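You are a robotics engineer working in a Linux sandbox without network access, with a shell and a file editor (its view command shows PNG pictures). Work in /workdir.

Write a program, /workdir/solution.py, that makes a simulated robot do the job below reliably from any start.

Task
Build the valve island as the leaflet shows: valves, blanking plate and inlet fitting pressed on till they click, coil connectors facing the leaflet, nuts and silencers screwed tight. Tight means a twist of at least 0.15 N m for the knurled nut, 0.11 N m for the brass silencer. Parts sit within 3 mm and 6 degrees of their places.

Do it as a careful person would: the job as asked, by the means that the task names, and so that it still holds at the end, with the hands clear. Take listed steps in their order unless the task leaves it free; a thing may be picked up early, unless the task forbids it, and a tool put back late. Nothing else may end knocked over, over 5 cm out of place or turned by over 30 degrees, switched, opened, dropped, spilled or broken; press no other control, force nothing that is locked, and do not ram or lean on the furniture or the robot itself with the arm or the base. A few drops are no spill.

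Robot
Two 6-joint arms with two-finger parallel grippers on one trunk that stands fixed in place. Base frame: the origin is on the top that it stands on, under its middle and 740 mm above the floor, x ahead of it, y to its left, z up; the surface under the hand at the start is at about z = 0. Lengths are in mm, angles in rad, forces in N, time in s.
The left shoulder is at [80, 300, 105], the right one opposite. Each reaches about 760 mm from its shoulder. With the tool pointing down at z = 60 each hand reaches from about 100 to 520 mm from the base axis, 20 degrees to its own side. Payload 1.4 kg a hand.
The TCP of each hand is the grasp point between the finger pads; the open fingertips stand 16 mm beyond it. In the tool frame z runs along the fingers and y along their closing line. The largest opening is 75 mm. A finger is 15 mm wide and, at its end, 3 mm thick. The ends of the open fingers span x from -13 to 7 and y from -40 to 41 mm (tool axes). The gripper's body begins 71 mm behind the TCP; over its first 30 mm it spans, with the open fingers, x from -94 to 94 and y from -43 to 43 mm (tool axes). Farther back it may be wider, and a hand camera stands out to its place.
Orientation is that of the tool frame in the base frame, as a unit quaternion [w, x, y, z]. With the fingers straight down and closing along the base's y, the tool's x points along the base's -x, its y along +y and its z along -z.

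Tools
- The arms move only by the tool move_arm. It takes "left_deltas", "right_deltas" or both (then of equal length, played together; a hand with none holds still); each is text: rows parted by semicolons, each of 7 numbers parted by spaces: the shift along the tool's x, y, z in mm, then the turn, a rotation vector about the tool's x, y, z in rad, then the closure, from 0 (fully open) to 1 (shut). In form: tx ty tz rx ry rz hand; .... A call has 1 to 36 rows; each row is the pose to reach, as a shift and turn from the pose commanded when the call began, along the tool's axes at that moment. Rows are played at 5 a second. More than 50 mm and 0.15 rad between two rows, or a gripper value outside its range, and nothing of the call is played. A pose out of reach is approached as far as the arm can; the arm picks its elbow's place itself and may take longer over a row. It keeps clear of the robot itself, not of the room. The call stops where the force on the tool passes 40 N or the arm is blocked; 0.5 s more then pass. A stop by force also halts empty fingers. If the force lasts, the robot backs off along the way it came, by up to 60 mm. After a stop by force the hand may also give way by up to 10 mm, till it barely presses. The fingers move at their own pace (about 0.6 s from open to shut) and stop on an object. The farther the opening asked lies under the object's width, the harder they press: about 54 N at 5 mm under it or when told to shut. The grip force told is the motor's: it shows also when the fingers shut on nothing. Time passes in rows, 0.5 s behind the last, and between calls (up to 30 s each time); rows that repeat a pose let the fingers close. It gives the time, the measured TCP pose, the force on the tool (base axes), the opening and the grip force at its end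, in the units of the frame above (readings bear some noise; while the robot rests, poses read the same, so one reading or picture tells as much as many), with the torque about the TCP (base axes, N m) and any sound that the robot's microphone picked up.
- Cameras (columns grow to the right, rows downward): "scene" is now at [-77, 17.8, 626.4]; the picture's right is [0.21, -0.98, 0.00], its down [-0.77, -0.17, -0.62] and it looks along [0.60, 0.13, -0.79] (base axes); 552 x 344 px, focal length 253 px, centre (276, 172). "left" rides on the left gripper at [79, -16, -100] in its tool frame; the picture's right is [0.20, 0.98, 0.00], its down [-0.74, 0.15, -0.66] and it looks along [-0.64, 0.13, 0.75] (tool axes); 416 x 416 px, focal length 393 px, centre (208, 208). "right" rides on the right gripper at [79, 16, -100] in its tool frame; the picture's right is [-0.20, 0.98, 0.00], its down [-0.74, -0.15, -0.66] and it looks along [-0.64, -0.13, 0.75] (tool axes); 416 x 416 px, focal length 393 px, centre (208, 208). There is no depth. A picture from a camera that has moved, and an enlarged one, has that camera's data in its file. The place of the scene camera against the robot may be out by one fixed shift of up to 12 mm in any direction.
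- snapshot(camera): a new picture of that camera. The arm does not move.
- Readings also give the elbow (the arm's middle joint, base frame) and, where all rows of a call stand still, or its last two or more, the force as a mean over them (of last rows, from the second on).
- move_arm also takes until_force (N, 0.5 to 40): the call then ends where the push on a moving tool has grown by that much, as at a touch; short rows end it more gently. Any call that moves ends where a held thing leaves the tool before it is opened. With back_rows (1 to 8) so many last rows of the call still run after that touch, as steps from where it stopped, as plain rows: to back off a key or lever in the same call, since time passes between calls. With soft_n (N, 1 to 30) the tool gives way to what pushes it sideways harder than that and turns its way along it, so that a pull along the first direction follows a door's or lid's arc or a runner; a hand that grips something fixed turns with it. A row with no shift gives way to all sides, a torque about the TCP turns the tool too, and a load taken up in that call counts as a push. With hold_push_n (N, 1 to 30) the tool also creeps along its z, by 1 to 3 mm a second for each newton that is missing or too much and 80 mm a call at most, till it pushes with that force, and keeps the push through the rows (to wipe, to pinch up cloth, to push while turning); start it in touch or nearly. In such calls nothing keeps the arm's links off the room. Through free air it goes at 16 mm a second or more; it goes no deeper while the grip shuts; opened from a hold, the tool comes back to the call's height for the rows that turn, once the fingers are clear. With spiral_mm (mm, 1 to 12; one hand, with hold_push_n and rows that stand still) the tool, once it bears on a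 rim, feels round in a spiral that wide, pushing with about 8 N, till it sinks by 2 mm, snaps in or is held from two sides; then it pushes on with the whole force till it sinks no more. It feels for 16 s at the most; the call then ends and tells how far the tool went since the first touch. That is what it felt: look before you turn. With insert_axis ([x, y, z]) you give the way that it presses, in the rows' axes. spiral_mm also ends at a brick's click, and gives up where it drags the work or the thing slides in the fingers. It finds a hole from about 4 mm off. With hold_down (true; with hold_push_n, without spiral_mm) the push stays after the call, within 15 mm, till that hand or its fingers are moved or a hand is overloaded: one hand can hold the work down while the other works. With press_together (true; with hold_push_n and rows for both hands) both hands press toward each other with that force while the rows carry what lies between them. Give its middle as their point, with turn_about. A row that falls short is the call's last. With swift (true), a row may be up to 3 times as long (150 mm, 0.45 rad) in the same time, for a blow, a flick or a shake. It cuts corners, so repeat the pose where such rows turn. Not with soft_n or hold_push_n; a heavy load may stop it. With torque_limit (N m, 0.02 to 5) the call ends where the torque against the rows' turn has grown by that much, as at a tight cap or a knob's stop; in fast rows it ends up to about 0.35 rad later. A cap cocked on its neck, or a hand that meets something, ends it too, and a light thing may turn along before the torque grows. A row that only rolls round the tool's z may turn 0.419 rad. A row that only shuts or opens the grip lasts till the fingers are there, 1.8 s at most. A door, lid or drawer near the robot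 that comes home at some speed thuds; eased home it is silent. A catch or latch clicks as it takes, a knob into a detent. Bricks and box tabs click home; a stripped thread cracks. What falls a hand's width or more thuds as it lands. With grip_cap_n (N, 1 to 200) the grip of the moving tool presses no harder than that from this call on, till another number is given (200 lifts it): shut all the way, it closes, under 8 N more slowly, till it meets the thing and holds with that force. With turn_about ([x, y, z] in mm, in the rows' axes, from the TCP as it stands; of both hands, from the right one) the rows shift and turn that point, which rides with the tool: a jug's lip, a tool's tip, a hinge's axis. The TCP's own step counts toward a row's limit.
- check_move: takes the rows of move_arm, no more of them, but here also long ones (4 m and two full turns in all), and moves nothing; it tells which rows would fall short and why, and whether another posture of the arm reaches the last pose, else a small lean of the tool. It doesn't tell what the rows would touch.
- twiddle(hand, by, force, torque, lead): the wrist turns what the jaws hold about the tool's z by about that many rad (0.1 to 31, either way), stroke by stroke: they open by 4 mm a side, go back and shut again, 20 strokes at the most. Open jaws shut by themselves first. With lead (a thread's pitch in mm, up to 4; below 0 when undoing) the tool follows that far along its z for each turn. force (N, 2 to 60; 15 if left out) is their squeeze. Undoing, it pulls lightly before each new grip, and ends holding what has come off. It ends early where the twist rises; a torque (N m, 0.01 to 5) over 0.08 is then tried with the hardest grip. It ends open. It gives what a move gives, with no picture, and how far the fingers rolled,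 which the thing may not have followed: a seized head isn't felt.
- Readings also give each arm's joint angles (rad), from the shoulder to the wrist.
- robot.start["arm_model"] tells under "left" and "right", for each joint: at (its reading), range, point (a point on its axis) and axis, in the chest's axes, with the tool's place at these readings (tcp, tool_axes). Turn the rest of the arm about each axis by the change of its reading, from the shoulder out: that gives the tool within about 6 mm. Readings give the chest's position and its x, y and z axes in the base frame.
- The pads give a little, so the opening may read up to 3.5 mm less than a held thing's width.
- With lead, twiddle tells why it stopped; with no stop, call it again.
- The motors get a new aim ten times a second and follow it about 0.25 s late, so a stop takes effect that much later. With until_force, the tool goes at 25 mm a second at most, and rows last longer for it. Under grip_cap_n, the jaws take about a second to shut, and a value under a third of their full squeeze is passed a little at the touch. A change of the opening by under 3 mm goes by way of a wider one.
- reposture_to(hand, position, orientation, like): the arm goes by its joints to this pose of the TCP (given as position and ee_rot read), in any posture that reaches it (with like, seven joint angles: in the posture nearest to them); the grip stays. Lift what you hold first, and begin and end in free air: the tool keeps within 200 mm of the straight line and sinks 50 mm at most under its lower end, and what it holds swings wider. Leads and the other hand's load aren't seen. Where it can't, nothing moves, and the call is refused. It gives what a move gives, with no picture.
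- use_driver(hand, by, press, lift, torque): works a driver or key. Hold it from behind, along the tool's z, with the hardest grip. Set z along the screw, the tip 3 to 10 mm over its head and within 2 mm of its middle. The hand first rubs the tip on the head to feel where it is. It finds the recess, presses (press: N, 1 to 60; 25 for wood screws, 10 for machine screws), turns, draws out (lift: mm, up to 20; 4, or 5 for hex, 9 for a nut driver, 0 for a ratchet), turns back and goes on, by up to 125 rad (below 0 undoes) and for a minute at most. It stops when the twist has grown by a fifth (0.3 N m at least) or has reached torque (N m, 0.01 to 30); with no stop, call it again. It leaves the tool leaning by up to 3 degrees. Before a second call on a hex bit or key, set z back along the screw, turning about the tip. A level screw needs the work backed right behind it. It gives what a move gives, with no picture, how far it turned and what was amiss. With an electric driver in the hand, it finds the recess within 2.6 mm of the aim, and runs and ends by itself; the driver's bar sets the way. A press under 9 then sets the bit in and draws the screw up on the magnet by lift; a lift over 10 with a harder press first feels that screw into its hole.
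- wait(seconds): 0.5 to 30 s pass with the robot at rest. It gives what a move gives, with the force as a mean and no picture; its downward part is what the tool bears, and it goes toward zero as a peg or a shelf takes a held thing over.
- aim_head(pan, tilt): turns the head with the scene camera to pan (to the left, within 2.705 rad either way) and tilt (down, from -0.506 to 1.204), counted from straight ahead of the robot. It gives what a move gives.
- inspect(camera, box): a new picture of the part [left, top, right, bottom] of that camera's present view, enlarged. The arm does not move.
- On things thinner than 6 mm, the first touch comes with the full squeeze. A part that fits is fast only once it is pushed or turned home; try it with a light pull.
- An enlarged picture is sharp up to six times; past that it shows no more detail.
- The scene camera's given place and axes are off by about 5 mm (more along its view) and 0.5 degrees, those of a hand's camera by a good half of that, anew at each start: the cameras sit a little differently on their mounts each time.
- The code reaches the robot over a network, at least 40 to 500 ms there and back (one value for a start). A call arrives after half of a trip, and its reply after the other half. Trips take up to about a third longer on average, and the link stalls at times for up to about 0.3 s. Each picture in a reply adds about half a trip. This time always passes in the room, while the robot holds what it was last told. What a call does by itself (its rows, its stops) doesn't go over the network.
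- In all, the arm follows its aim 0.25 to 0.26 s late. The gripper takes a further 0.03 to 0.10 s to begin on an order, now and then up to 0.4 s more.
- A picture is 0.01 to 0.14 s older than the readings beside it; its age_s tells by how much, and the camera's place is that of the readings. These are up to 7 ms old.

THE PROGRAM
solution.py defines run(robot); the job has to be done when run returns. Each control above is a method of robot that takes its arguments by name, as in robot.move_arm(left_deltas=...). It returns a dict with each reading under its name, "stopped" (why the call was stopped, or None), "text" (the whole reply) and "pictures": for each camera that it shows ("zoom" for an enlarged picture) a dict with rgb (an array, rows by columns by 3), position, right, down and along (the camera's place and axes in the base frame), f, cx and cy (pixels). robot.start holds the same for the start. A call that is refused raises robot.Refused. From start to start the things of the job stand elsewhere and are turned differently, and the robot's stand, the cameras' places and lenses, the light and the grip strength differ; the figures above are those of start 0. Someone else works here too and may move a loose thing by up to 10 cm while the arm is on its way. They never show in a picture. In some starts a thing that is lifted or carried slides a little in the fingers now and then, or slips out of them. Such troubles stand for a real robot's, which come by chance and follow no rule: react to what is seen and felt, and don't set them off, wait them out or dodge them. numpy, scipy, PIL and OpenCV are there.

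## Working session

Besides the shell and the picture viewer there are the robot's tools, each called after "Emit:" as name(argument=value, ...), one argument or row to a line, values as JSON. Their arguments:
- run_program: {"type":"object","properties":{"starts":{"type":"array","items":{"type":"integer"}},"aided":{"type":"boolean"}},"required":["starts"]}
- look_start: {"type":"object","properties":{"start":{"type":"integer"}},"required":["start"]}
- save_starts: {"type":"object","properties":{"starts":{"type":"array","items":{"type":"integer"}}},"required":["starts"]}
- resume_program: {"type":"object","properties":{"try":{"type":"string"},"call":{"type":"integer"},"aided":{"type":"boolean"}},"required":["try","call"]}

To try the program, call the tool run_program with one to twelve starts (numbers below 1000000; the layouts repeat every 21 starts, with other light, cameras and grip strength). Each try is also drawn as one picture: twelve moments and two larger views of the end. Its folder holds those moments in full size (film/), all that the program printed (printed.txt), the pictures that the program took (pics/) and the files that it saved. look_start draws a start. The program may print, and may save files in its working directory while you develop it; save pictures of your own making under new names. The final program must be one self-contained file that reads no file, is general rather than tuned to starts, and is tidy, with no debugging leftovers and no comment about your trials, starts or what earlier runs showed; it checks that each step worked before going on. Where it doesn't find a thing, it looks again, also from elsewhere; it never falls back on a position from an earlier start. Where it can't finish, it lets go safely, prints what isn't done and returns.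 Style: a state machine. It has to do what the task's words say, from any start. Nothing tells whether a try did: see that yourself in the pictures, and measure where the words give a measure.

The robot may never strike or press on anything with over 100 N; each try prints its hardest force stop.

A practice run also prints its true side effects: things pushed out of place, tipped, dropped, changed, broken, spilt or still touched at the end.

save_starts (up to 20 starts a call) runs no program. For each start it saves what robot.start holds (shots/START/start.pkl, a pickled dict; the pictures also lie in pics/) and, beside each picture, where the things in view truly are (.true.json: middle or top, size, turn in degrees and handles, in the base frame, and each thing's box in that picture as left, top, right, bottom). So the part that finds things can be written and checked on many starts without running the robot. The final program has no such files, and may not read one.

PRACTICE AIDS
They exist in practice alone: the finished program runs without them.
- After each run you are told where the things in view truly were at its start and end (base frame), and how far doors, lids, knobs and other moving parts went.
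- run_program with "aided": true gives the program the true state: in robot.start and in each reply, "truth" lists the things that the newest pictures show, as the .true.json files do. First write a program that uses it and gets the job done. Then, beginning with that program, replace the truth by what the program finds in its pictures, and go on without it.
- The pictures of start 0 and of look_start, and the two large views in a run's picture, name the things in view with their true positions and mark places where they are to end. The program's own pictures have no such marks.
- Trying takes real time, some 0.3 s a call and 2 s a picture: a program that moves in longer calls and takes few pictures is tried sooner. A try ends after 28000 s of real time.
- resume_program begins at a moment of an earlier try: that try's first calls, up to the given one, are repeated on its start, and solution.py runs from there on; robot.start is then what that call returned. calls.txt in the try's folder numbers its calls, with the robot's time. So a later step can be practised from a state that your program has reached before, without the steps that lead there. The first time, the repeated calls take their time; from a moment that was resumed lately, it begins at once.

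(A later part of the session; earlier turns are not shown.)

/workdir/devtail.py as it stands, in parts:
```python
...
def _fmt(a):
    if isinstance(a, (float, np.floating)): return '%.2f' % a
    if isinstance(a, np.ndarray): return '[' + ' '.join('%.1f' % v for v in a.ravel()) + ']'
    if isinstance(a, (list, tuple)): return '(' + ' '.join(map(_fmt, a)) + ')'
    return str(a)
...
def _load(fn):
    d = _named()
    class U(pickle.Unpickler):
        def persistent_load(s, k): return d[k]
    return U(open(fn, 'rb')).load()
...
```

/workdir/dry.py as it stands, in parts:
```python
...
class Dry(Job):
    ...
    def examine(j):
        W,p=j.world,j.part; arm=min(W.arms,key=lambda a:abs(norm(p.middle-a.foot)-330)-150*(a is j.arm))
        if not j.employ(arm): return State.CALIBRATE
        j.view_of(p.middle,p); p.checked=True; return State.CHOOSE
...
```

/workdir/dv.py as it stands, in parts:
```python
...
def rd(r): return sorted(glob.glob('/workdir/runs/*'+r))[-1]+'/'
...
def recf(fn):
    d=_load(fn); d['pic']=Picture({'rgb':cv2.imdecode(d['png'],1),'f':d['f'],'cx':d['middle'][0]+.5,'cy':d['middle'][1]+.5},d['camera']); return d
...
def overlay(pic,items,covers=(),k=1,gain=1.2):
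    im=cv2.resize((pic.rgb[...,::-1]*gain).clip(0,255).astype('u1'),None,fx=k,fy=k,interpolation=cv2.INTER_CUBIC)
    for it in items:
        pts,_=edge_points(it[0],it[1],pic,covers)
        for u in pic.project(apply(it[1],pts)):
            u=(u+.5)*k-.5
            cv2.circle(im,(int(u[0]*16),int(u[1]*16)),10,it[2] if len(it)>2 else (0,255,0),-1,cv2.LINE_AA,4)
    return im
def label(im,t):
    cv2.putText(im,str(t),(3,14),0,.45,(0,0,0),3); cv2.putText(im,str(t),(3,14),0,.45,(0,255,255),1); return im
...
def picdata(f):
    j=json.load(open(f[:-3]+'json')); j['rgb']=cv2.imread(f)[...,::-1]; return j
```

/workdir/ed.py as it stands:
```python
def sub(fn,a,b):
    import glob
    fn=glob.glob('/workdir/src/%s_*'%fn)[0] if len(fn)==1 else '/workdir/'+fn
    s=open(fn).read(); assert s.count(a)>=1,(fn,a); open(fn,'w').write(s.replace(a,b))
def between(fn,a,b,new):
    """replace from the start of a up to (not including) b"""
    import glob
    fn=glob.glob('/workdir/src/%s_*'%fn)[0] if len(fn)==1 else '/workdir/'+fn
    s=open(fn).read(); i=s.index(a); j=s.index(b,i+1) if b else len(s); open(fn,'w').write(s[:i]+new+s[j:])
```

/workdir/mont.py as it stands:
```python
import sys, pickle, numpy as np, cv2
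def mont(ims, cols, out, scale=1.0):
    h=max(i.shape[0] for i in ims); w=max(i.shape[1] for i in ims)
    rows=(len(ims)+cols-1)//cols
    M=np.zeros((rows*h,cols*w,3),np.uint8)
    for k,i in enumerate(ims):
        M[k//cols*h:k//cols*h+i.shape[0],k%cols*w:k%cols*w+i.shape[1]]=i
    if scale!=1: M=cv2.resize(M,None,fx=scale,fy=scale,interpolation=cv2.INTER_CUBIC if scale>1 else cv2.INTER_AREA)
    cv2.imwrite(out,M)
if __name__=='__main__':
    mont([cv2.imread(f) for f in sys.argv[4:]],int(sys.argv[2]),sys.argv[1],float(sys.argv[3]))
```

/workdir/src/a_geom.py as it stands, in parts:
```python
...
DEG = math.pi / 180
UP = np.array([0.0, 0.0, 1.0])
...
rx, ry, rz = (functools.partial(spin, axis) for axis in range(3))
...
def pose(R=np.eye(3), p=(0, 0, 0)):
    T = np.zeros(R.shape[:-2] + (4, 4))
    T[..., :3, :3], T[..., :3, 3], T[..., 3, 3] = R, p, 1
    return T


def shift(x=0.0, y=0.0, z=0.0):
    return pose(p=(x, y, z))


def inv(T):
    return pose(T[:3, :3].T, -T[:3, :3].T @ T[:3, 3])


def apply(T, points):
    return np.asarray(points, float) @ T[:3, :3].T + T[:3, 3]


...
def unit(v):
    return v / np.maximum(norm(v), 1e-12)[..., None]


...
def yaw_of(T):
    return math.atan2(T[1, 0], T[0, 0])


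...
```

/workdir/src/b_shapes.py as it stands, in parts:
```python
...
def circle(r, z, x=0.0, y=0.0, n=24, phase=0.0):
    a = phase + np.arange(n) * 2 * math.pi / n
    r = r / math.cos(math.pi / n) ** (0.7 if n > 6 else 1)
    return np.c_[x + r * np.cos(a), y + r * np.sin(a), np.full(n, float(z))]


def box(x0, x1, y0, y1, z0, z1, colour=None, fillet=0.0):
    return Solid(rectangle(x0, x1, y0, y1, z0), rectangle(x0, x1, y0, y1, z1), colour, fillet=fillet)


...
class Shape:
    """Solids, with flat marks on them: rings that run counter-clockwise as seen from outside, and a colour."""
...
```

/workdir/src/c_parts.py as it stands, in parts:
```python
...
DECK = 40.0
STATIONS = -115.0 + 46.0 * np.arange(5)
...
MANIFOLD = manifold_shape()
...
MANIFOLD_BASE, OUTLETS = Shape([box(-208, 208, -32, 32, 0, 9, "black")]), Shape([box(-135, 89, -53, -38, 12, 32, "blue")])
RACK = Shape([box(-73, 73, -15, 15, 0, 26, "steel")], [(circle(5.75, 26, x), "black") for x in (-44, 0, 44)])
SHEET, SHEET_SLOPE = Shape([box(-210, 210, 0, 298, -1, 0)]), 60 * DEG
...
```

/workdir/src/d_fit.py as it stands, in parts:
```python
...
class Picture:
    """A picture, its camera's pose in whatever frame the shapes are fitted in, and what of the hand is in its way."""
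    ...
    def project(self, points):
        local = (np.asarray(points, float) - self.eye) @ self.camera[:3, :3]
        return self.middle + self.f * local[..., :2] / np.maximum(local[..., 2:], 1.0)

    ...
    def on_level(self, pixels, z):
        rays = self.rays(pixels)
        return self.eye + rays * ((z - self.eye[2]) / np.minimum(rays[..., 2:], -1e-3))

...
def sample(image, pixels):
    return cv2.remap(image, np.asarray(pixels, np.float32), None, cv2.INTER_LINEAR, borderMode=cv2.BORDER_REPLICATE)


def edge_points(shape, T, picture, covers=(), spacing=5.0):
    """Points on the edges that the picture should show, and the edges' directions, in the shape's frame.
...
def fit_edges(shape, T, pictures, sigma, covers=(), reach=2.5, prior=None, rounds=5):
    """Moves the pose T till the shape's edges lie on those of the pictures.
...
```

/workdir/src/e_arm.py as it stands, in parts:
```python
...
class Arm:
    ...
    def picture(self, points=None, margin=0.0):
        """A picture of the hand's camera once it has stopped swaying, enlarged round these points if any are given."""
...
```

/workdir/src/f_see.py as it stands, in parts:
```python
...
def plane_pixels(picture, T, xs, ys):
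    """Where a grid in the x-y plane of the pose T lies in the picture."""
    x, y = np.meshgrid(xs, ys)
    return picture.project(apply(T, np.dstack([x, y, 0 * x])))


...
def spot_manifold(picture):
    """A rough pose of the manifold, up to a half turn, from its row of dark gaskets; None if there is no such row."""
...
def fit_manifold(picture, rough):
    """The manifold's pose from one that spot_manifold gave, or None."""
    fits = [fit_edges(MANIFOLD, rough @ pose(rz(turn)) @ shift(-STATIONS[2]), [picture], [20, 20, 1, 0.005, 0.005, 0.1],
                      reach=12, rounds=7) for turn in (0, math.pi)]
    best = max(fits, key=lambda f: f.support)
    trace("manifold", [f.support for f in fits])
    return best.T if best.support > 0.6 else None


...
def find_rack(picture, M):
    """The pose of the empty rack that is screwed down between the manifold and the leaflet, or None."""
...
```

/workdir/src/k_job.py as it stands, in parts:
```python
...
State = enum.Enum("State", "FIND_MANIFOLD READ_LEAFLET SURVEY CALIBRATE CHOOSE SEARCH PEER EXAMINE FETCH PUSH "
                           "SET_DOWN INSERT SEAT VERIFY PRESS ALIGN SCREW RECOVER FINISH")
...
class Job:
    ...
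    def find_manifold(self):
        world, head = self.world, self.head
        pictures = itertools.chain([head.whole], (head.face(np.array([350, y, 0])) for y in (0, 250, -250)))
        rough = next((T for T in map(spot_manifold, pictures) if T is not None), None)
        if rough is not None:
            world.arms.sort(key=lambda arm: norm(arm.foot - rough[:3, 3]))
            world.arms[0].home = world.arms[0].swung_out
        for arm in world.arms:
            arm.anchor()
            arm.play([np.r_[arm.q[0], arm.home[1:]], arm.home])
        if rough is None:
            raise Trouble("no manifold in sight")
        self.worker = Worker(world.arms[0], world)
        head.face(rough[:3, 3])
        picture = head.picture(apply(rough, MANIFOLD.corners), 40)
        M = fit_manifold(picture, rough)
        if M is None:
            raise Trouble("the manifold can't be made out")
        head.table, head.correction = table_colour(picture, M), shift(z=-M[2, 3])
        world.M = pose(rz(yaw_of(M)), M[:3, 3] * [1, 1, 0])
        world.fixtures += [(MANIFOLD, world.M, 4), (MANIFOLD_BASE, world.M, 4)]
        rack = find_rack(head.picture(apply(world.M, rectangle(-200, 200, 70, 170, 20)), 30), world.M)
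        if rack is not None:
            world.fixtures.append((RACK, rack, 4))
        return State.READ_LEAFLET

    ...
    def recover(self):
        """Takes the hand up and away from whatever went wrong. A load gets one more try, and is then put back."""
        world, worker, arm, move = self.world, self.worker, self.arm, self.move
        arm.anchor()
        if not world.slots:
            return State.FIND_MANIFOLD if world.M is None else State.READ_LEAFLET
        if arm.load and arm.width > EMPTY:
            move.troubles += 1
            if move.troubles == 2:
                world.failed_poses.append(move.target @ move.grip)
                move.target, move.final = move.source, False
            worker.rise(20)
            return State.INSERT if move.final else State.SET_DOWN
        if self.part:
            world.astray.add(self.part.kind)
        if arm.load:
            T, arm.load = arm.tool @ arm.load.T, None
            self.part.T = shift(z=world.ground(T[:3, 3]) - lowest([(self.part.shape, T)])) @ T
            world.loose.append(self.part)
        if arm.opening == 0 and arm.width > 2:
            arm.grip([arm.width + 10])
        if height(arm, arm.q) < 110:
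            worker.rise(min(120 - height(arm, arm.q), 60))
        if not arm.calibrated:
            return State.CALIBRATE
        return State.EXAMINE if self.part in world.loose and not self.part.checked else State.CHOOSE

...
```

View /workdir/tmp/a.png

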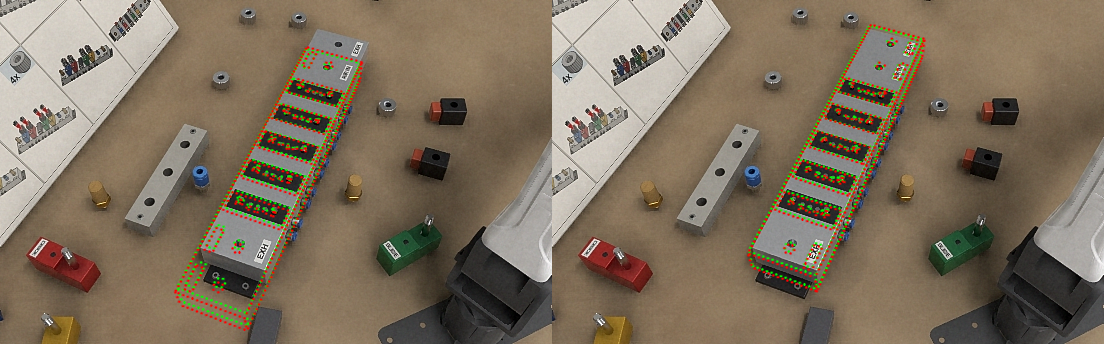

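```bash
cd /workdir && cat > tmp/s3.py <<'E'
exec(open("dv.py").read())
def trace(*a): pass
def fm(picture, rough):
    out=[]
    for turn in (0, math.pi):
        fits=[]
        for z in (-12,0,12):
            guess=rough @ pose(rz(turn)) @ shift(-STATIONS[2])
            c=apply(rough,DECK*UP); guess=shift(*(picture.on_level(picture.project(c),DECK+z)-c))@guess
            f=fit_edges(MANIFOLD, guess, [picture], [20, 20, 4, 0.005, 0.005, 0.1], reach=12, rounds=7)
            fits.append(f)
        f=max(fits,key=lambda f:f.support)
        g=fit_edges(MANIFOLD, f.T, [picture], [20, 20, 10, 0.005, 0.005, 0.1], reach=4, rounds=5,prior=pose(rz(yaw_of(f.T)),f.T[:3,3]))
        out.append((g,[round(float(x.support),2) for x in fits]))
    return out
for d in sorted(glob.glob('runs/039*')+glob.glob('runs/040*')):
    whole=Picture(picdata(d+'/pics/000_scene.png')); z=Picture(picdata(d+'/pics/008_zoom.png')); z2=Picture(picdata(d+'/pics/009_zoom.png'))
    rough=spot_manifold(whole)
    o=fm(z,rough); b=max(o,key=lambda x:x[0].support); M=b[0].T; old=fit_manifold(z,rough)
    z2.camera=shift(z=-M[2,3])@z2.camera; M0=pose(rz(yaw_of(M)),M[:3,3]*[1,1,0]); R=find_rack(z2,M0)
    print(d[5:],'%.2f %.2f'%(o[0][0].support,o[1][0].support),b[1],_fmt(M[:3,3]),_fmt(old[:3,3]),'tilt',_fmt(M[2,:2]/DEG),R is not None and _fmt((inv(M0)@R)[:2,3]))
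E
./py tmp/s3.py
```

```text
039_start0 0.72 0.94 [0.93, 0.94, 0.93] [417.3 223.1 -1.7] [416.7 222.9 -1.0] tilt [-0.1 0.3] [-98.7 124.8]
039_start10 0.75 0.95 [0.94, 0.95, 0.94] [384.0 -181.1 -0.2] [383.9 -181.1 -0.1] tilt [0.2 0.3] [-102.0 124.5]
039_start13 0.77 0.96 [0.95, 0.96, 0.95] [345.5 -223.3 -4.7] [343.8 -222.6 -2.4] tilt [-0.1 0.0] [-102.3 124.5]
039_start17 0.77 0.95 [0.96, 0.95, 0.96] [308.8 -105.6 -4.8] [307.4 -105.3 -2.8] tilt [0.0 0.4] [-101.2 124.2]
039_start3 0.76 0.94 [0.94, 0.94, 0.94] [415.4 -218.3 -6.9] [412.3 -217.1 -3.3] tilt [-0.0 0.3] [-102.1 124.7]
039_start4 0.74 0.93 [0.94, 0.93, 0.93] [378.8 -193.2 -5.0] [376.7 -192.4 -2.4] tilt [0.4 -0.0] [-103.3 123.1]
039_start8 0.75 0.92 [0.92, 0.93, 0.93] [414.3 217.3 -14.4] [405.4 213.8 -4.0] tilt [-0.0 0.0] [-97.6 124.5]
039_start9 0.77 0.93 [0.93, 0.94, 0.93] [346.1 -216.3 -13.6] [339.6 -213.4 -5.0] tilt [-0.2 0.3] [-101.7 124.8]
040_start100 0.75 0.92 [0.92, 0.91, 0.91] [278.0 291.4 -9.9] [273.7 288.8 -3.6] tilt [0.1 0.3] [-97.6 124.3]
040_start106 0.76 0.94 [0.94, 0.94, 0.93] [343.6 150.5 -6.7] [341.6 149.9 -4.0] tilt [-0.0 0.0] [-97.4 123.6]
040_start111 0.76 0.97 [0.97, 0.97, 0.97] [292.4 301.3 -8.2] [291.0 300.4 -6.2] tilt [-0.2 0.0] [-97.6 124.0]
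040_start114 0.78 0.94 [0.94, 0.93, 0.94] [339.1 -216.1 -8.4] [335.7 -214.7 -4.0] tilt [0.1 0.1] [-102.4 124.2]
040_start118 0.78 0.95 [0.95, 0.94, 0.94] [350.2 -216.3 -13.5] [343.8 -213.3 -4.9] tilt [0.0 0.1] [-102.3 124.2]
040_start63 0.74 0.94 [0.94, 0.93, 0.93] [418.6 218.0 -2.0] [417.9 217.7 -1.1] tilt [-0.1 0.4] [-98.6 125.3]
040_start66 0.72 0.93 [0.92, 0.93, 0.94] [414.7 -213.1 -3.8] [413.2 -212.6 -2.0] tilt [-0.0 0.2] [-101.7 124.6]
040_start71 0.77 0.93 [0.93, 0.93, 0.92] [423.5 224.5 -9.0] [418.8 222.6 -3.5] tilt [-0.5 0.2] [-98.1 125.0]
040_start78 0.78 0.94 [0.93, 0.95, 0.94] [348.3 -214.6 -21.4] [303.9 -177.5 -4.1] tilt [-0.4 0.2] [-101.8 124.9]
040_start86 0.80 0.95 [0.95, 0.95, 0.95] [347.9 -146.1 -15.2] [340.2 -143.8 -5.1] tilt [-0.2 0.1] [-102.2 124.5]
040_start88 0.76 0.95 [0.94, 0.94, 0.95] [379.5 -182.3 -3.8] [378.1 -181.9 -2.1] tilt [0.2 0.2] [-102.4 124.1]
040_start94 0.76 0.94 [0.93, 0.94, 0.94] [382.7 -185.4 -10.0] [378.2 -183.9 -4.5] tilt [-0.1 0.2] [-102.2 124.6]
```

```bash
cd /workdir && cat > tmp/e.py <<'E'
from ed import *
between('f','''    fits = [fit_edges(MANIFOLD, rough @ pose''','''    best = max(fits, key=lambda f: f.support)
    trace("manifold"''','''    middle, fits = apply(rough, DECK * UP), []
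    for turn, level in itertools.product((0, math.pi), (DECK - 14, DECK, DECK + 14)):
        T = shift(*(picture.on_level(picture.project(middle), level) - middle)) @ rough @ pose(rz(turn)) @ shift(-STATIONS[2])
        T = fit_edges(MANIFOLD, T, [picture], [20, 20, 4, 0.005, 0.005, 0.1], reach=12, rounds=7).T
        fits.append(fit_edges(MANIFOLD, T, [picture], [20, 20, 10, 0.004, 0.004, 0.1], reach=4))
''')
sub('f','''    trace("manifold", [f.support for f in fits])
    return best.T if best.support > 0.6 else None''','''    trace("manifold", [f.support for f in fits])
    return best.T if best.support > 0.7 else None''')
sub('k','world.fixtures += [(MANIFOLD, world.M, 4)','world.fixtures = [(MANIFOLD, world.M, 4)')
sub('k','return State.FIND_MANIFOLD if world.M is None else State.READ_LEAFLET','return State.FIND_MANIFOLD')
sub('c','box(-73, 73, -15, 15, 0, 26, "steel")], [(circle(5.75, 26, x)','box(-73, 73, -15, 15, 0, 24, "steel")], [(circle(5.75, 24, x)')
E
cat ed.py; ./py tmp/e.py; sed -n 43,54p src/f_see.py; sed -i 's/^def trace(\*a): pass/def trace(*a): a[0]=="rack" and print(_fmt(a[1]),end=" ")/' tmp/s3.py; ./py tmp/s3.py | awk '{print $1,$4,$(NF-1),$NF}' | tr '\n' ';'; grep -v "^   #" runs/040_start118/log.txt | grep -n "" | sed -n '/LANDED/,+45p' | cut -c1-150 | grep -v "every row"
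```

```text
def sub(fn,a,b):
    import glob
    fn=glob.glob('/workdir/src/%s_*'%fn)[0] if len(fn)==1 else '/workdir/'+fn
    s=open(fn).read(); assert s.count(a)>=1,(fn,a); open(fn,'w').write(s.replace(a,b))
def between(fn,a,b,new):
    """replace from the start of a up to (not including) b"""
    import glob
    fn=glob.glob('/workdir/src/%s_*'%fn)[0] if len(fn)==1 else '/workdir/'+fn
    s=open(fn).read(); i=s.index(a); j=s.index(b,i+1) if b else len(s); open(fn,'w').write(s[:i]+new+s[j:])

def fit_manifold(picture, rough):
    """The manifold's pose from one that spot_manifold gave, or None."""
    middle, fits = apply(rough, DECK * UP), []
    for turn, level in itertools.product((0, math.pi), (DECK - 14, DECK, DECK + 14)):
        T = shift(*(picture.on_level(picture.project(middle), level) - middle)) @ rough @ pose(rz(turn)) @ shift(-STATIONS[2])
        T = fit_edges(MANIFOLD, T, [picture], [20, 20, 4, 0.005, 0.005, 0.1], reach=12, rounds=7).T
        fits.append(fit_edges(MANIFOLD, T, [picture], [20, 20, 10, 0.004, 0.004, 0.1], reach=4))
    best = max(fits, key=lambda f: f.support)
    trace("manifold", [f.support for f in fits])
    return best.T if best.support > 0.7 else None

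(0.68 039_start0 [-98.6 124.6];(0.66 039_start10 [-102.0 124.2];(0.63 039_start13 [-102.3 124.1];(0.58 039_start17 0.4] False;(0.67 039_start3 [-102.0 124.6];(0.69 039_start4 [-102.9 123.2];(0.71 039_start8 [-97.7 124.3];(0.65 039_start9 [-101.6 124.7];(0.70 040_start100 [-98.1 123.9];(0.69 040_start106 [-97.6 123.7];(0.68 040_start111 [-97.8 124.2];(0.68 040_start114 [-102.2 124.1];(0.66 040_start118 [-102.3 124.1];(0.70 040_start63 [-99.2 125.1];(0.62 040_start66 [-101.9 124.5];(0.66 040_start71 [-98.5 125.0];(0.66 040_start78 [-101.6 125.0];(0.68 040_start86 [-102.0 124.4];(0.67 040_start88 [-102.4 124.2];(0.66 040_start94 [-102.0 124.3];79:LANDED yellow (([-22.1 -20.0 56.0] 145 (14.00 98.00)))
81:sight 0.82 383 [0.8 0.5 1.0 -0.3 0.1 -0.1]
83:sight 0.83 320 [0.9 1.7 0.9 -0.3 0.3 0.1]
85:sight 0.85 455 [-0.1 0.2 0.6 0.3 0.0 -0.2]
86:== 152 t216 INSERT yellow valve | cpu 45 MB 108
87:TROUBLE the yellow valve has turned in the fingers
88:== 152 t216 RECOVER yellow valve | cpu 45 MB 108
89:== 154 t220 SET_DOWN yellow valve | cpu 45 MB 108
91:load astray 0.07
92:load 0.11 [-3.9 -10.8 -14.4 -0.0 29.9 0.1] 75.20
93:set down [-1.8 0.6 4.0 0.5 0.1 0.3]
94:== 163 t236 EXAMINE yellow valve | cpu 46 MB 108
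96:examine yellow ()
97:== 166 t240 SEARCH yellow valve | cpu 46 MB 108
100:== 238 t329 PEER yellow valve | cpu 81 MB 108
101:peer (yellow) [94.3 316.1 0.0] [-550.0 200.0 0.0]
103:== 241 t345 PEER yellow valve | cpu 82 MB 108
104:peer (yellow) [334.6 345.2 0.0] [-400.0 390.0 0.0]
106:== 244 t356 CALIBRATE yellow valve | cpu 84 MB 108
107:swaying 4.42
108:finger fit (0.83 0.35)
109:fingers [-8.6 2.3 5.1 0.0 -0.0 -0.0]
111:sight 0.81 712 [-4.6 9.3 -6.0 2.4 -1.7 -0.7]
113:sight 0.58 525 [-12.9 0.9 7.3 4.0 -4.6 -0.7]
115:sight 0.82 648 [5.0 1.6 -0.4 -1.0 0.4 -0.5]
117:sight 0.66 675 [0.1 0.0 -0.1 0.5 0.0 0.0]
118:errors [-0.1 0.7 0.3 -2.1 -1.6 1.1] [-7.7 13.1 -4.3] [0.1 -0.1 0.0 0.0 -0.2]
119:TROUBLE the left hand doesn't find the manifold
120:== 264 t386 RECOVER yellow valve | cpu 97 MB 108
121:== 266 t393 CALIBRATE yellow valve | cpu 97 MB 108
123:sight 0.80 769 [-0.0 0.2 -1.0 0.3 -0.6 0.4]
```

```bash
cd /workdir && sed -i 's/box(-73, 73, -15, 15, 0, 24, "steel")\], \[(circle(5.75, 24, x)/box(-73, 73, -15, 15, 0, 26, "steel")], [(circle(5.75, 26, x)/' src/c_parts.py && cat > tmp/s4.py <<'E'
exec(open("dv.py").read())
def pp(d):
    p=Picture({'rgb':cv2.imdecode(d['png'],1),'f':d['f'],'cx':d['middle'][0]+.5,'cy':d['middle'][1]+.5},d['camera']); p.covers=d['covers']; return p
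ps=[]
for f in sorted(glob.glob('runs/040_start8[68]/s0*.pkl')+glob.glob('runs/040_start100/s0*.pkl')):
    d=_load(f)
    for x in d['pics']:
        p=pp(x); p.camera=inv(d['M'])@p.camera; p.covers=[(s,inv(d['M'])@T,m) for s,T,m in p.covers]
        if len(edge_points(RACK,shift(-100,124),p)[0])>170: ps.append(p)
print(len(ps)); ps=ps[::max(1,len(ps)//9)][:9]
best=[]
for hx,hy,h in itertools.product((72,73,75),(14,15,16),(22,24,26,28,30)):
    S=Shape([box(-hx,hx,-hy,hy,0,h,"steel")], [(circle(5.75,h,x),"black") for x in (-44,0,44)])
    fs=[fit_edges(S,shift(-100,124),[p],[3,3,.3,.003,.003,.01],reach=4) for p in ps]
    best.append((np.mean([f.support for f in fs]),hx,hy,h,_fmt(np.mean([f.T[:2,3] for f in fs],0))))
for b in sorted(best)[-4:]: print(b)
cv2.imwrite('tmp/a.png',np.hstack([overlay(p,[(RACK,shift(-100,124))]) for p in ps[:3]]))
E
./py tmp/s4.py; python3 mont.py tmp/b.png 4 0.75 runs/040_start118/o011[1357]_sight.jpg; python3 mont.py tmp/c.png 1 1 tmp/a.png tmp/b.png
```

```text
4
(np.float64(0.7980479040545427), 75, 16, 26, '[-99.9 125.1]')
(np.float64(0.8023840869154393), 73, 16, 30, '[-100.6 124.2]')
(np.float64(0.8455803953540941), 73, 16, 28, '[-100.2 124.5]')
(np.float64(0.8521538159101378), 75, 16, 24, '[-99.7 125.6]')[ WARN:0@0.009] global loadsave.cpp:275 findDecoder imread_('runs/040_start118/o011[1357]_sight.jpg'): can't open/read file: check file path/integrity
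Traceback (most recent call last):
  File "/workdir/mont.py", line 11, in <module>
    mont([cv2.imread(f) for f in sys.argv[4:]],int(sys.argv[2]),sys.argv[1],float(sys.argv[3]))
    ~~~~^^^^^^^^^^^^^^^^^^^^^^^^^^^^^^^^^^^^^^^^^^^^^^^^^^^^^^^^^^^^^^^^^^^^^^^^^^^^^^^^^^^^^^^
  File "/workdir/mont.py", line 3, in mont
    h=max(i.shape[0] for i in ims); w=max(i.shape[1] for i in ims)
  File "/workdir/mont.py", line 3, in <genexpr>
    h=max(i.shape[0] for i in ims); w=max(i.shape[1] for i in ims)
          ^^^^^^^
AttributeError: 'NoneType' object has no attribute 'shape'
```

View /workdir/tmp/c.png

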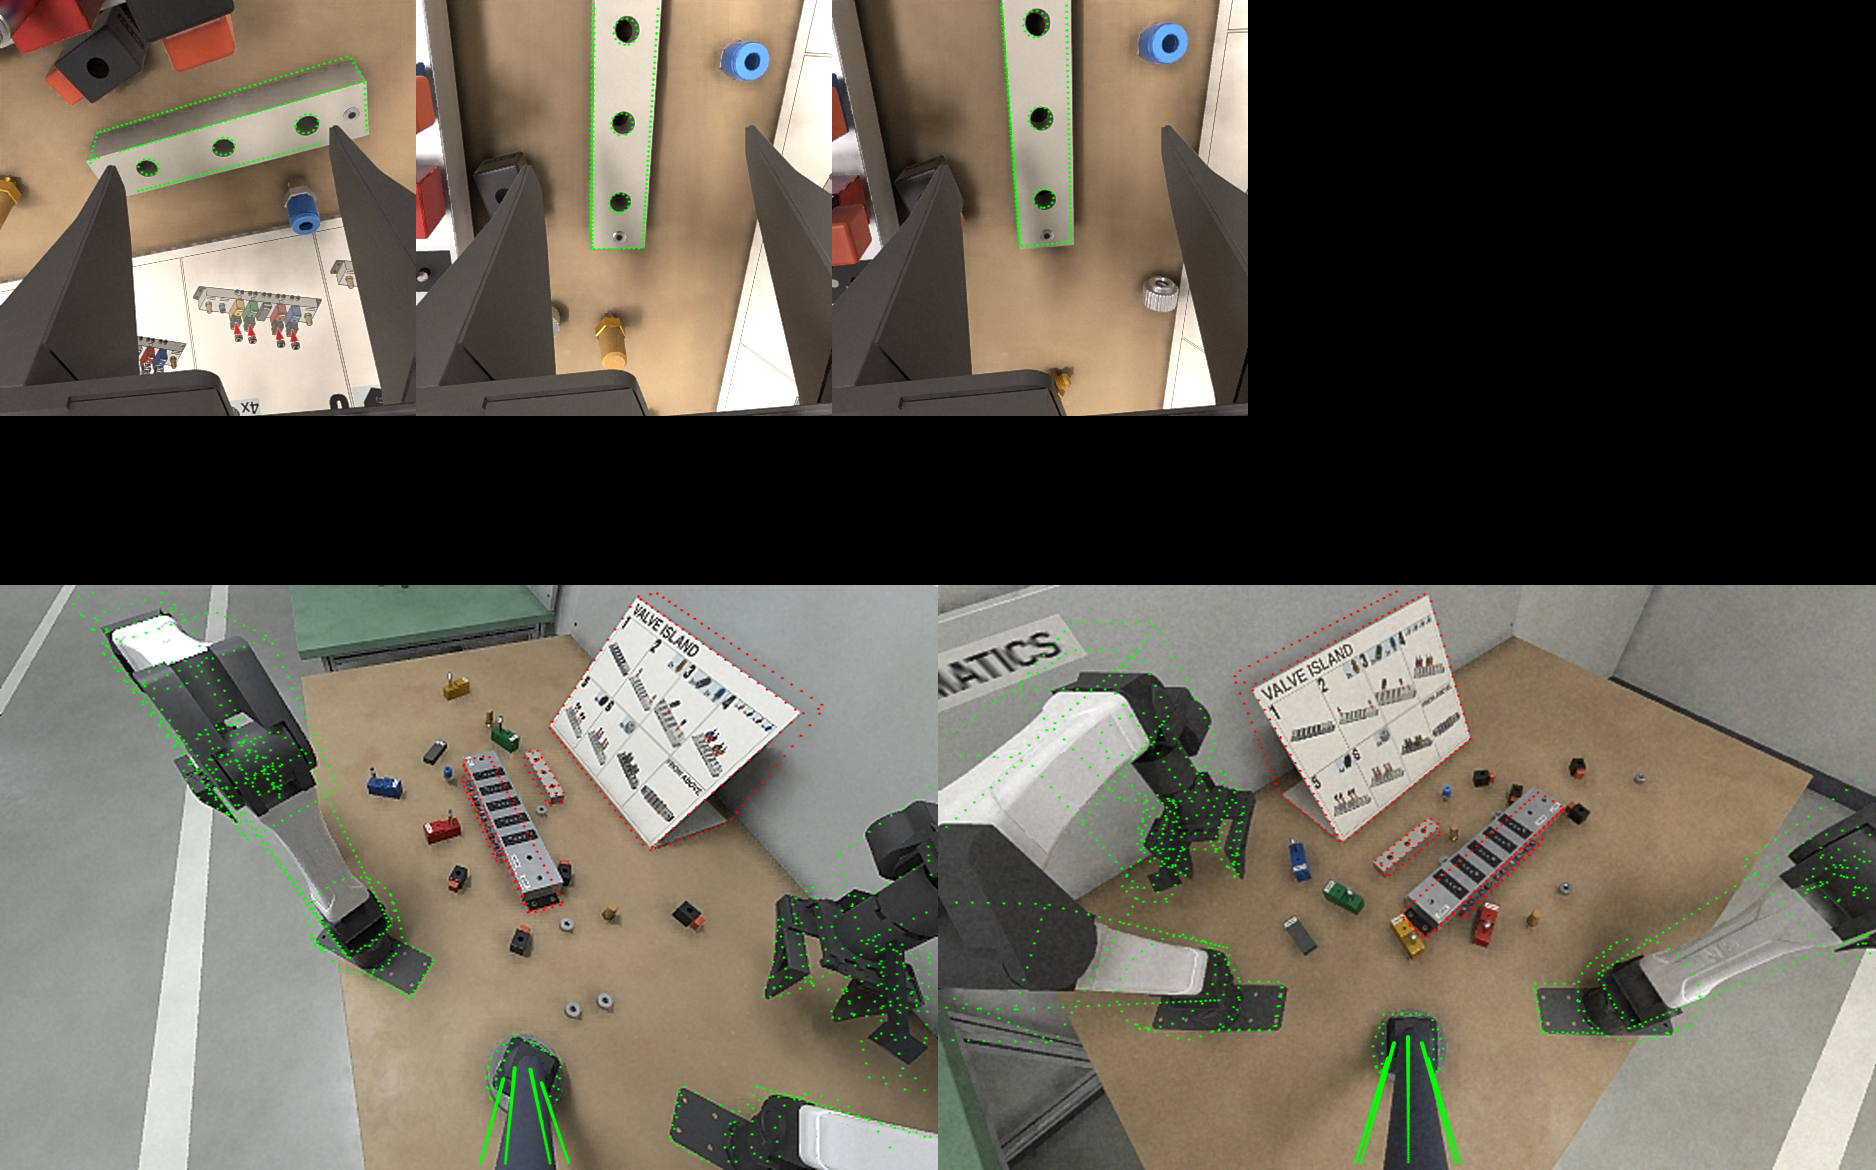

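```bash
cd /workdir && sed -i 's/box(-73, 73, -15, 15, 0, 26, "steel")\], \[(circle(5.75, 26, x), "black") for x in (-44, 0, 44)/box(-75, 75, -16, 16, 0, 24, "steel")], [(circle(5.5, 24, x), "black") for x in (-45, 0, 45)/' src/c_parts.py; ./py tmp/s3.py | awk '{print $1,$(NF-1),$NF}' | tr '\n' ';'; cat >> dv.py <<'E'
def pp(d):
    p=Picture({'rgb':cv2.imdecode(d['png'],1),'f':d['f'],'cx':d['middle'][0]+.5,'cy':d['middle'][1]+.5},d['camera']); p.covers=d['covers']; return p
def grid(ims,cols,k=1,fn='tmp/a.png'):
    ims=[cv2.resize(i,None,fx=k,fy=k,interpolation=cv2.INTER_AREA) for i in ims]; ims+=[ims[0]*0]*(-len(ims)%cols)
    cv2.imwrite(fn,np.vstack([np.hstack(ims[i:i+cols]) for i in range(0,len(ims),cols)]))
E
cat > tmp/s5.py <<'E'
exec(open("dv.py").read())
ims=[]
for f in sorted(glob.glob('runs/040*/d[01]*.pkl')):
    d=_load(f)
    for i,z in enumerate(d['zooms']): ims.append(label(overlay(pp(z),[]),f[14:-4] if i==0 else ''))
grid(ims,9,.45)
E
./py tmp/s5.py
```

```text
(0.96 [-100.3 125.5];(0.98 [-100.0 125.1];(0.98 [-100.4 125.0];(0.91 [-99.8 125.4];(0.96 [-100.0 125.4];(0.95 [-101.1 124.0];(0.99 [-99.5 125.2];(0.98 [-99.6 125.7];(0.97 [-99.8 124.8];(0.99 [-99.3 124.7];(0.99 [-99.9 125.0];(0.99 [-100.3 125.0];(0.99 [-100.5 125.0];(0.97 [-100.9 125.9];(0.95 [-99.9 125.5];(0.99 [-100.4 125.9];(0.97 [-99.9 125.9];(0.98 [-100.1 125.3];(0.95 [-100.5 125.1];(0.98 [-100.0 125.2];
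```

View /workdir/tmp/a.png

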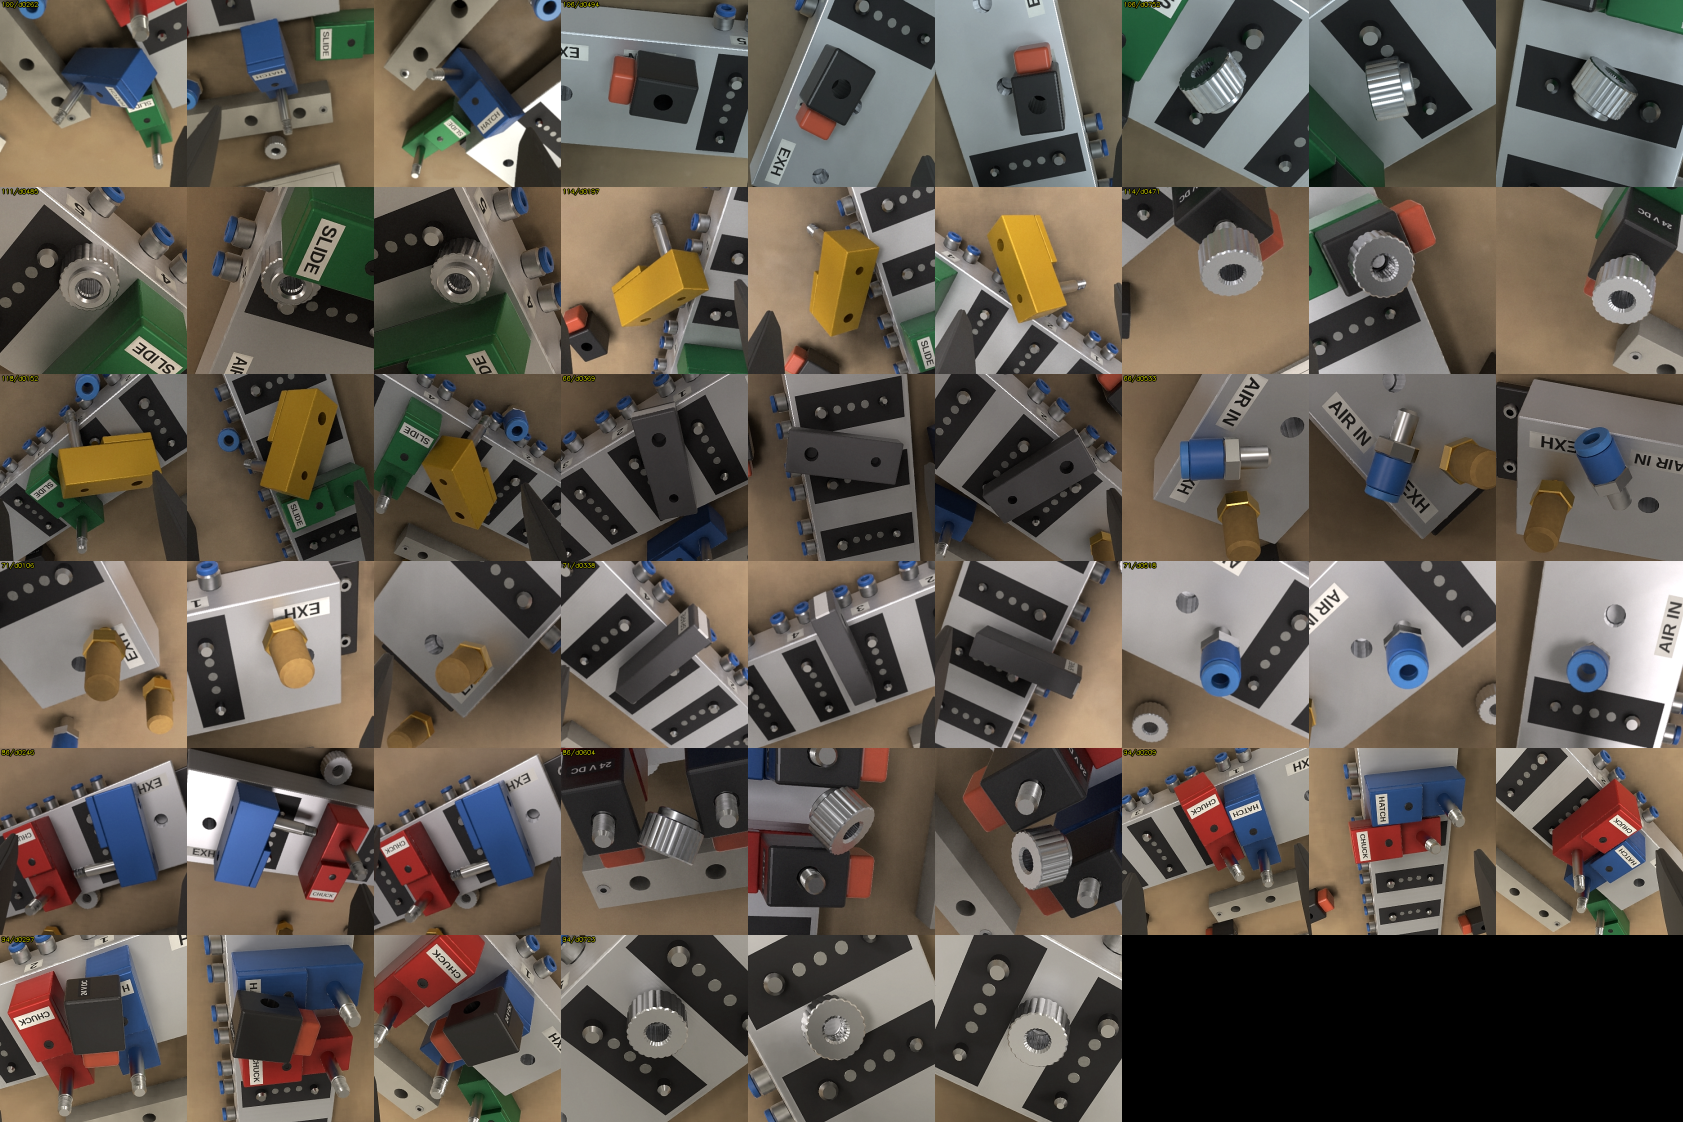

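```bash
cd /workdir && cat > tmp/s6.py <<'E'
exec(open("dv.py").read())
faces={'+x':pose(np.array([[0,0,1],[1,0,0],[0,1,0.]]),(12,-6,14)),'-x':pose(np.array([[0,0,-1],[-1,0,0],[0,1,0.]]),(-12,-6,14)),'-y':pose(np.array([[1,0,0],[0,0,-1],[0,1,0.]]),(0,-22,14))}
best={k:[] for k in faces}
for f in sorted(glob.glob('runs/039_start[018]*/r*_lo*.pkl')):
    d=_load(f)
    if d['kinds']!=['coil']: continue
    for k,F in faces.items():
        T=d['poses'][0]@F; c=unit(d['camera'][:3,3]-T[:3,3])@T[:3,2]; best[k].append((c,f))
ims=[]
for k,F in faces.items():
    b=sorted(best[k])[::-1]; print(k,np.round([x[0] for x in b[::8]],2))
    for c,f in b[:24:4]:
        d=recf(f); im=sample(d['pic'].rgb,plane_pixels(d['pic'],d['poses'][0]@F,np.arange(-20,20,.2),np.arange(18,-18,-.2)))
        ims.append(label((im[...,::-1]*1.5).clip(0,255).astype('u1').copy(),'%s %.2f'%(k,c)))
grid(ims,6)
E
./py tmp/s6.py
```

```text
+x [ 0.26  0.06  0.05  0.04  0.04  0.03  0.01  0.01 -0.13 -0.17 -0.17 -0.18 -0.19 -0.46]
-x [ 0.39  0.02  0.01  0.01 -0.   -0.01 -0.17 -0.18 -0.19 -0.2  -0.21 -0.21 -0.22 -0.33]
-y [ 0.95  0.85  0.78  0.76  0.69  0.68  0.66  0.65  0.62  0.6   0.54 -0.24 -0.73 -0.99]
```

View /workdir/tmp/a.png

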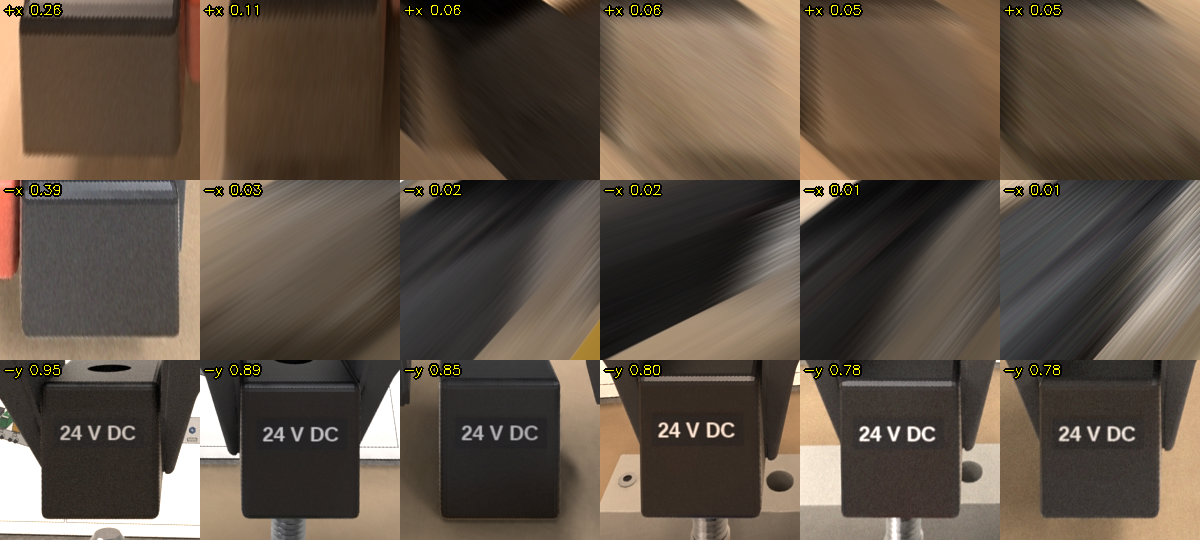

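```bash
cd /workdir && f(){ grep -vE "^   #|every row|^sight|^swaying" runs/040_start$1/log.txt | sed -n "/LANDED $2/,+$3p" | sed 's/| cpu.*//; s/\.[0-9]\([] )]\)/\1/g' | cut -c1-110 | head -$3; echo; }; f 106 yellow 18; f 111 yellow 14; f 114 yellow 12; f 106 coil 16; f 111 nut 14
```

```text
LANDED yellow (([71 -118 33] 0 (0.00 66.00)))
== 292 t433 EXAMINE yellow valve 
examine yellow ()
stray yellow (0.48 [201 186 33] 0.11)
== 305 t447 SEARCH yellow valve 
== 379 t550 PEER yellow valve 
peer (yellow) [305 100 40] [60 10 40]
stray yellow (0.15 [224 163 55] 95.72)
== 391 t566 PEER yellow valve 
peer (yellow) [398 192 40] [-70 10 40]
stray yellow None
GIVEN UP yellow valve
== 403 t599 PEER  
== 403 t599 CHOOSE  
== 403 t599 EXAMINE coil on the green valve 
examine coil ((0.62 [1 26 -0 0 0 -55]) (0.47 [44 97 -0 -0 -0 23]))
== 406 t605 CHOOSE coil on the green valve 
== 406 t605 FETCH coil on the green valve 

LANDED yellow (([119 -150 13] 90 (0.00 26.00)))
== 228 t411 EXAMINE yellow valve 
examine yellow ()
stray yellow None
== 241 t432 SEARCH yellow valve 
== 300 t516 PEER yellow valve 
peer (nut) [111 340 0] [-40 -180 0]
== 305 t526 PEER yellow valve 
peer (nut) [340 270 40] [30 50 40]
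== 308 t534 PEER yellow valve 
peer (nut) [70 231 0] [70 -220 0]
== 311 t538 PEER yellow valve 
peer (nut) [351 430 40] [-130 60 40]
== 314 t544 PEER yellow valve 

LANDED yellow (([-29 -66 20] 140 (-24.00 65.00)))
== 197 t351 EXAMINE yellow valve 
examine yellow ()
stray yellow (0.74 [256 -236 19] 138.82)
== 209 t369 CHOOSE yellow valve 
== 209 t369 FETCH yellow valve 
fetch right yellow tilt -12.95 width 70.00 75.00 2.50 False
locate 0.83 [-0 -1 2 0 -0 0]
locate 0.83 [0 1 -2 -0 0 0]
at grip [0 -0 0 -0 -0 -0]
load 0.83 [-0 0 -0 -0 1 0] 69.80
== 226 t410 SET_DOWN yellow valve 

LANDED coil (([113 -13 54] 0 (40.00 68.00)))
== 494 t718 EXAMINE coil on the green valve 
examine coil ()
stray coil (0.12 [400 63 144] 123.21)
== 506 t736 SEARCH coil on the green valve 
== 579 t818 PEER coil on the green valve 
peer (coil) [348 128 40] [10 20 40]
stray coil (0.15 [246 81 57] 44.85)
== 591 t838 PEER coil on the green valve 
peer (coil) [433 227 40] [-120 10 40]
stray coil (-0.12 [605 78 98] 137.90)
== 603 t865 PEER coil on the green valve 
peer (coil) [249 44 40] [140 10 40]
stray coil (0.72 [245 82 53] 2.08)
GIVEN UP coil on the green valve
== 615 t891 PEER  

LANDED nut (([52 -25 48] 180 (40.00 56.00)))
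== 485 t845 EXAMINE nut on the coil on the green valve 
examine nut ()
stray nut (0.43 [266 248 47] 173.78)
== 497 t864 SEARCH nut on the coil on the green valve 
== 561 t950 PEER nut on the coil on the green valve 
peer (nut) [310 260 40] [40 20 40]
stray nut (0.29 [265 246 49] 120.33)
== 574 t977 PEER nut on the coil on the green valve 
peer (nut) [311 400 40] [-100 20 40]
stray nut (0.06 [472 359 94] 70.72)
GIVEN UP nut on the coil on the green valve
== 586 t1007 PEER  
== 586 t1007 CHOOSE  
```

```bash
cd /workdir && cat > tmp/s7.py <<'E'
exec(open("dv.py").read())
ims=[]
for r,n in (('106',305),('111',241),('106',506)):
    d=rd('040_start'+r)
    ex=[f for f in sorted(glob.glob(d+'o*examine.jpg')) if int(f[-16:-12])<n][-1]
    ims+=[cv2.imread(ex)]+[cv2.imread(d+'o%04d_stray%d.jpg'%(n,i)) for i in range(3)]
    s=_load(d+'s%04d.pkl'%n); print(apply(inv(s['M']),s['args'][1]))
grid(ims,4,.7)
E
./py tmp/s7.py; grep -h DROPPED runs/040_start1{06,11}/log.txt
```

```text
[ 69.23 -41.28  75.05]
[ 62.08 -13.11  82.96]
[24.99 23.7  54.3 ]
DROPPED yellow valve [70.0 -45.9 109.2]
DROPPED coil on the green valve [25.0 16.7 150.2]
DROPPED nut on the coil on the green valve [23.9 17.8 150.2]
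DROPPED yellow valve [63.7 -11.5 163.1]
DROPPED coil on the green valve [23.1 17.1 147.9]
DROPPED nut on the coil on the green valve [49.2 -9.1 141.6]
```

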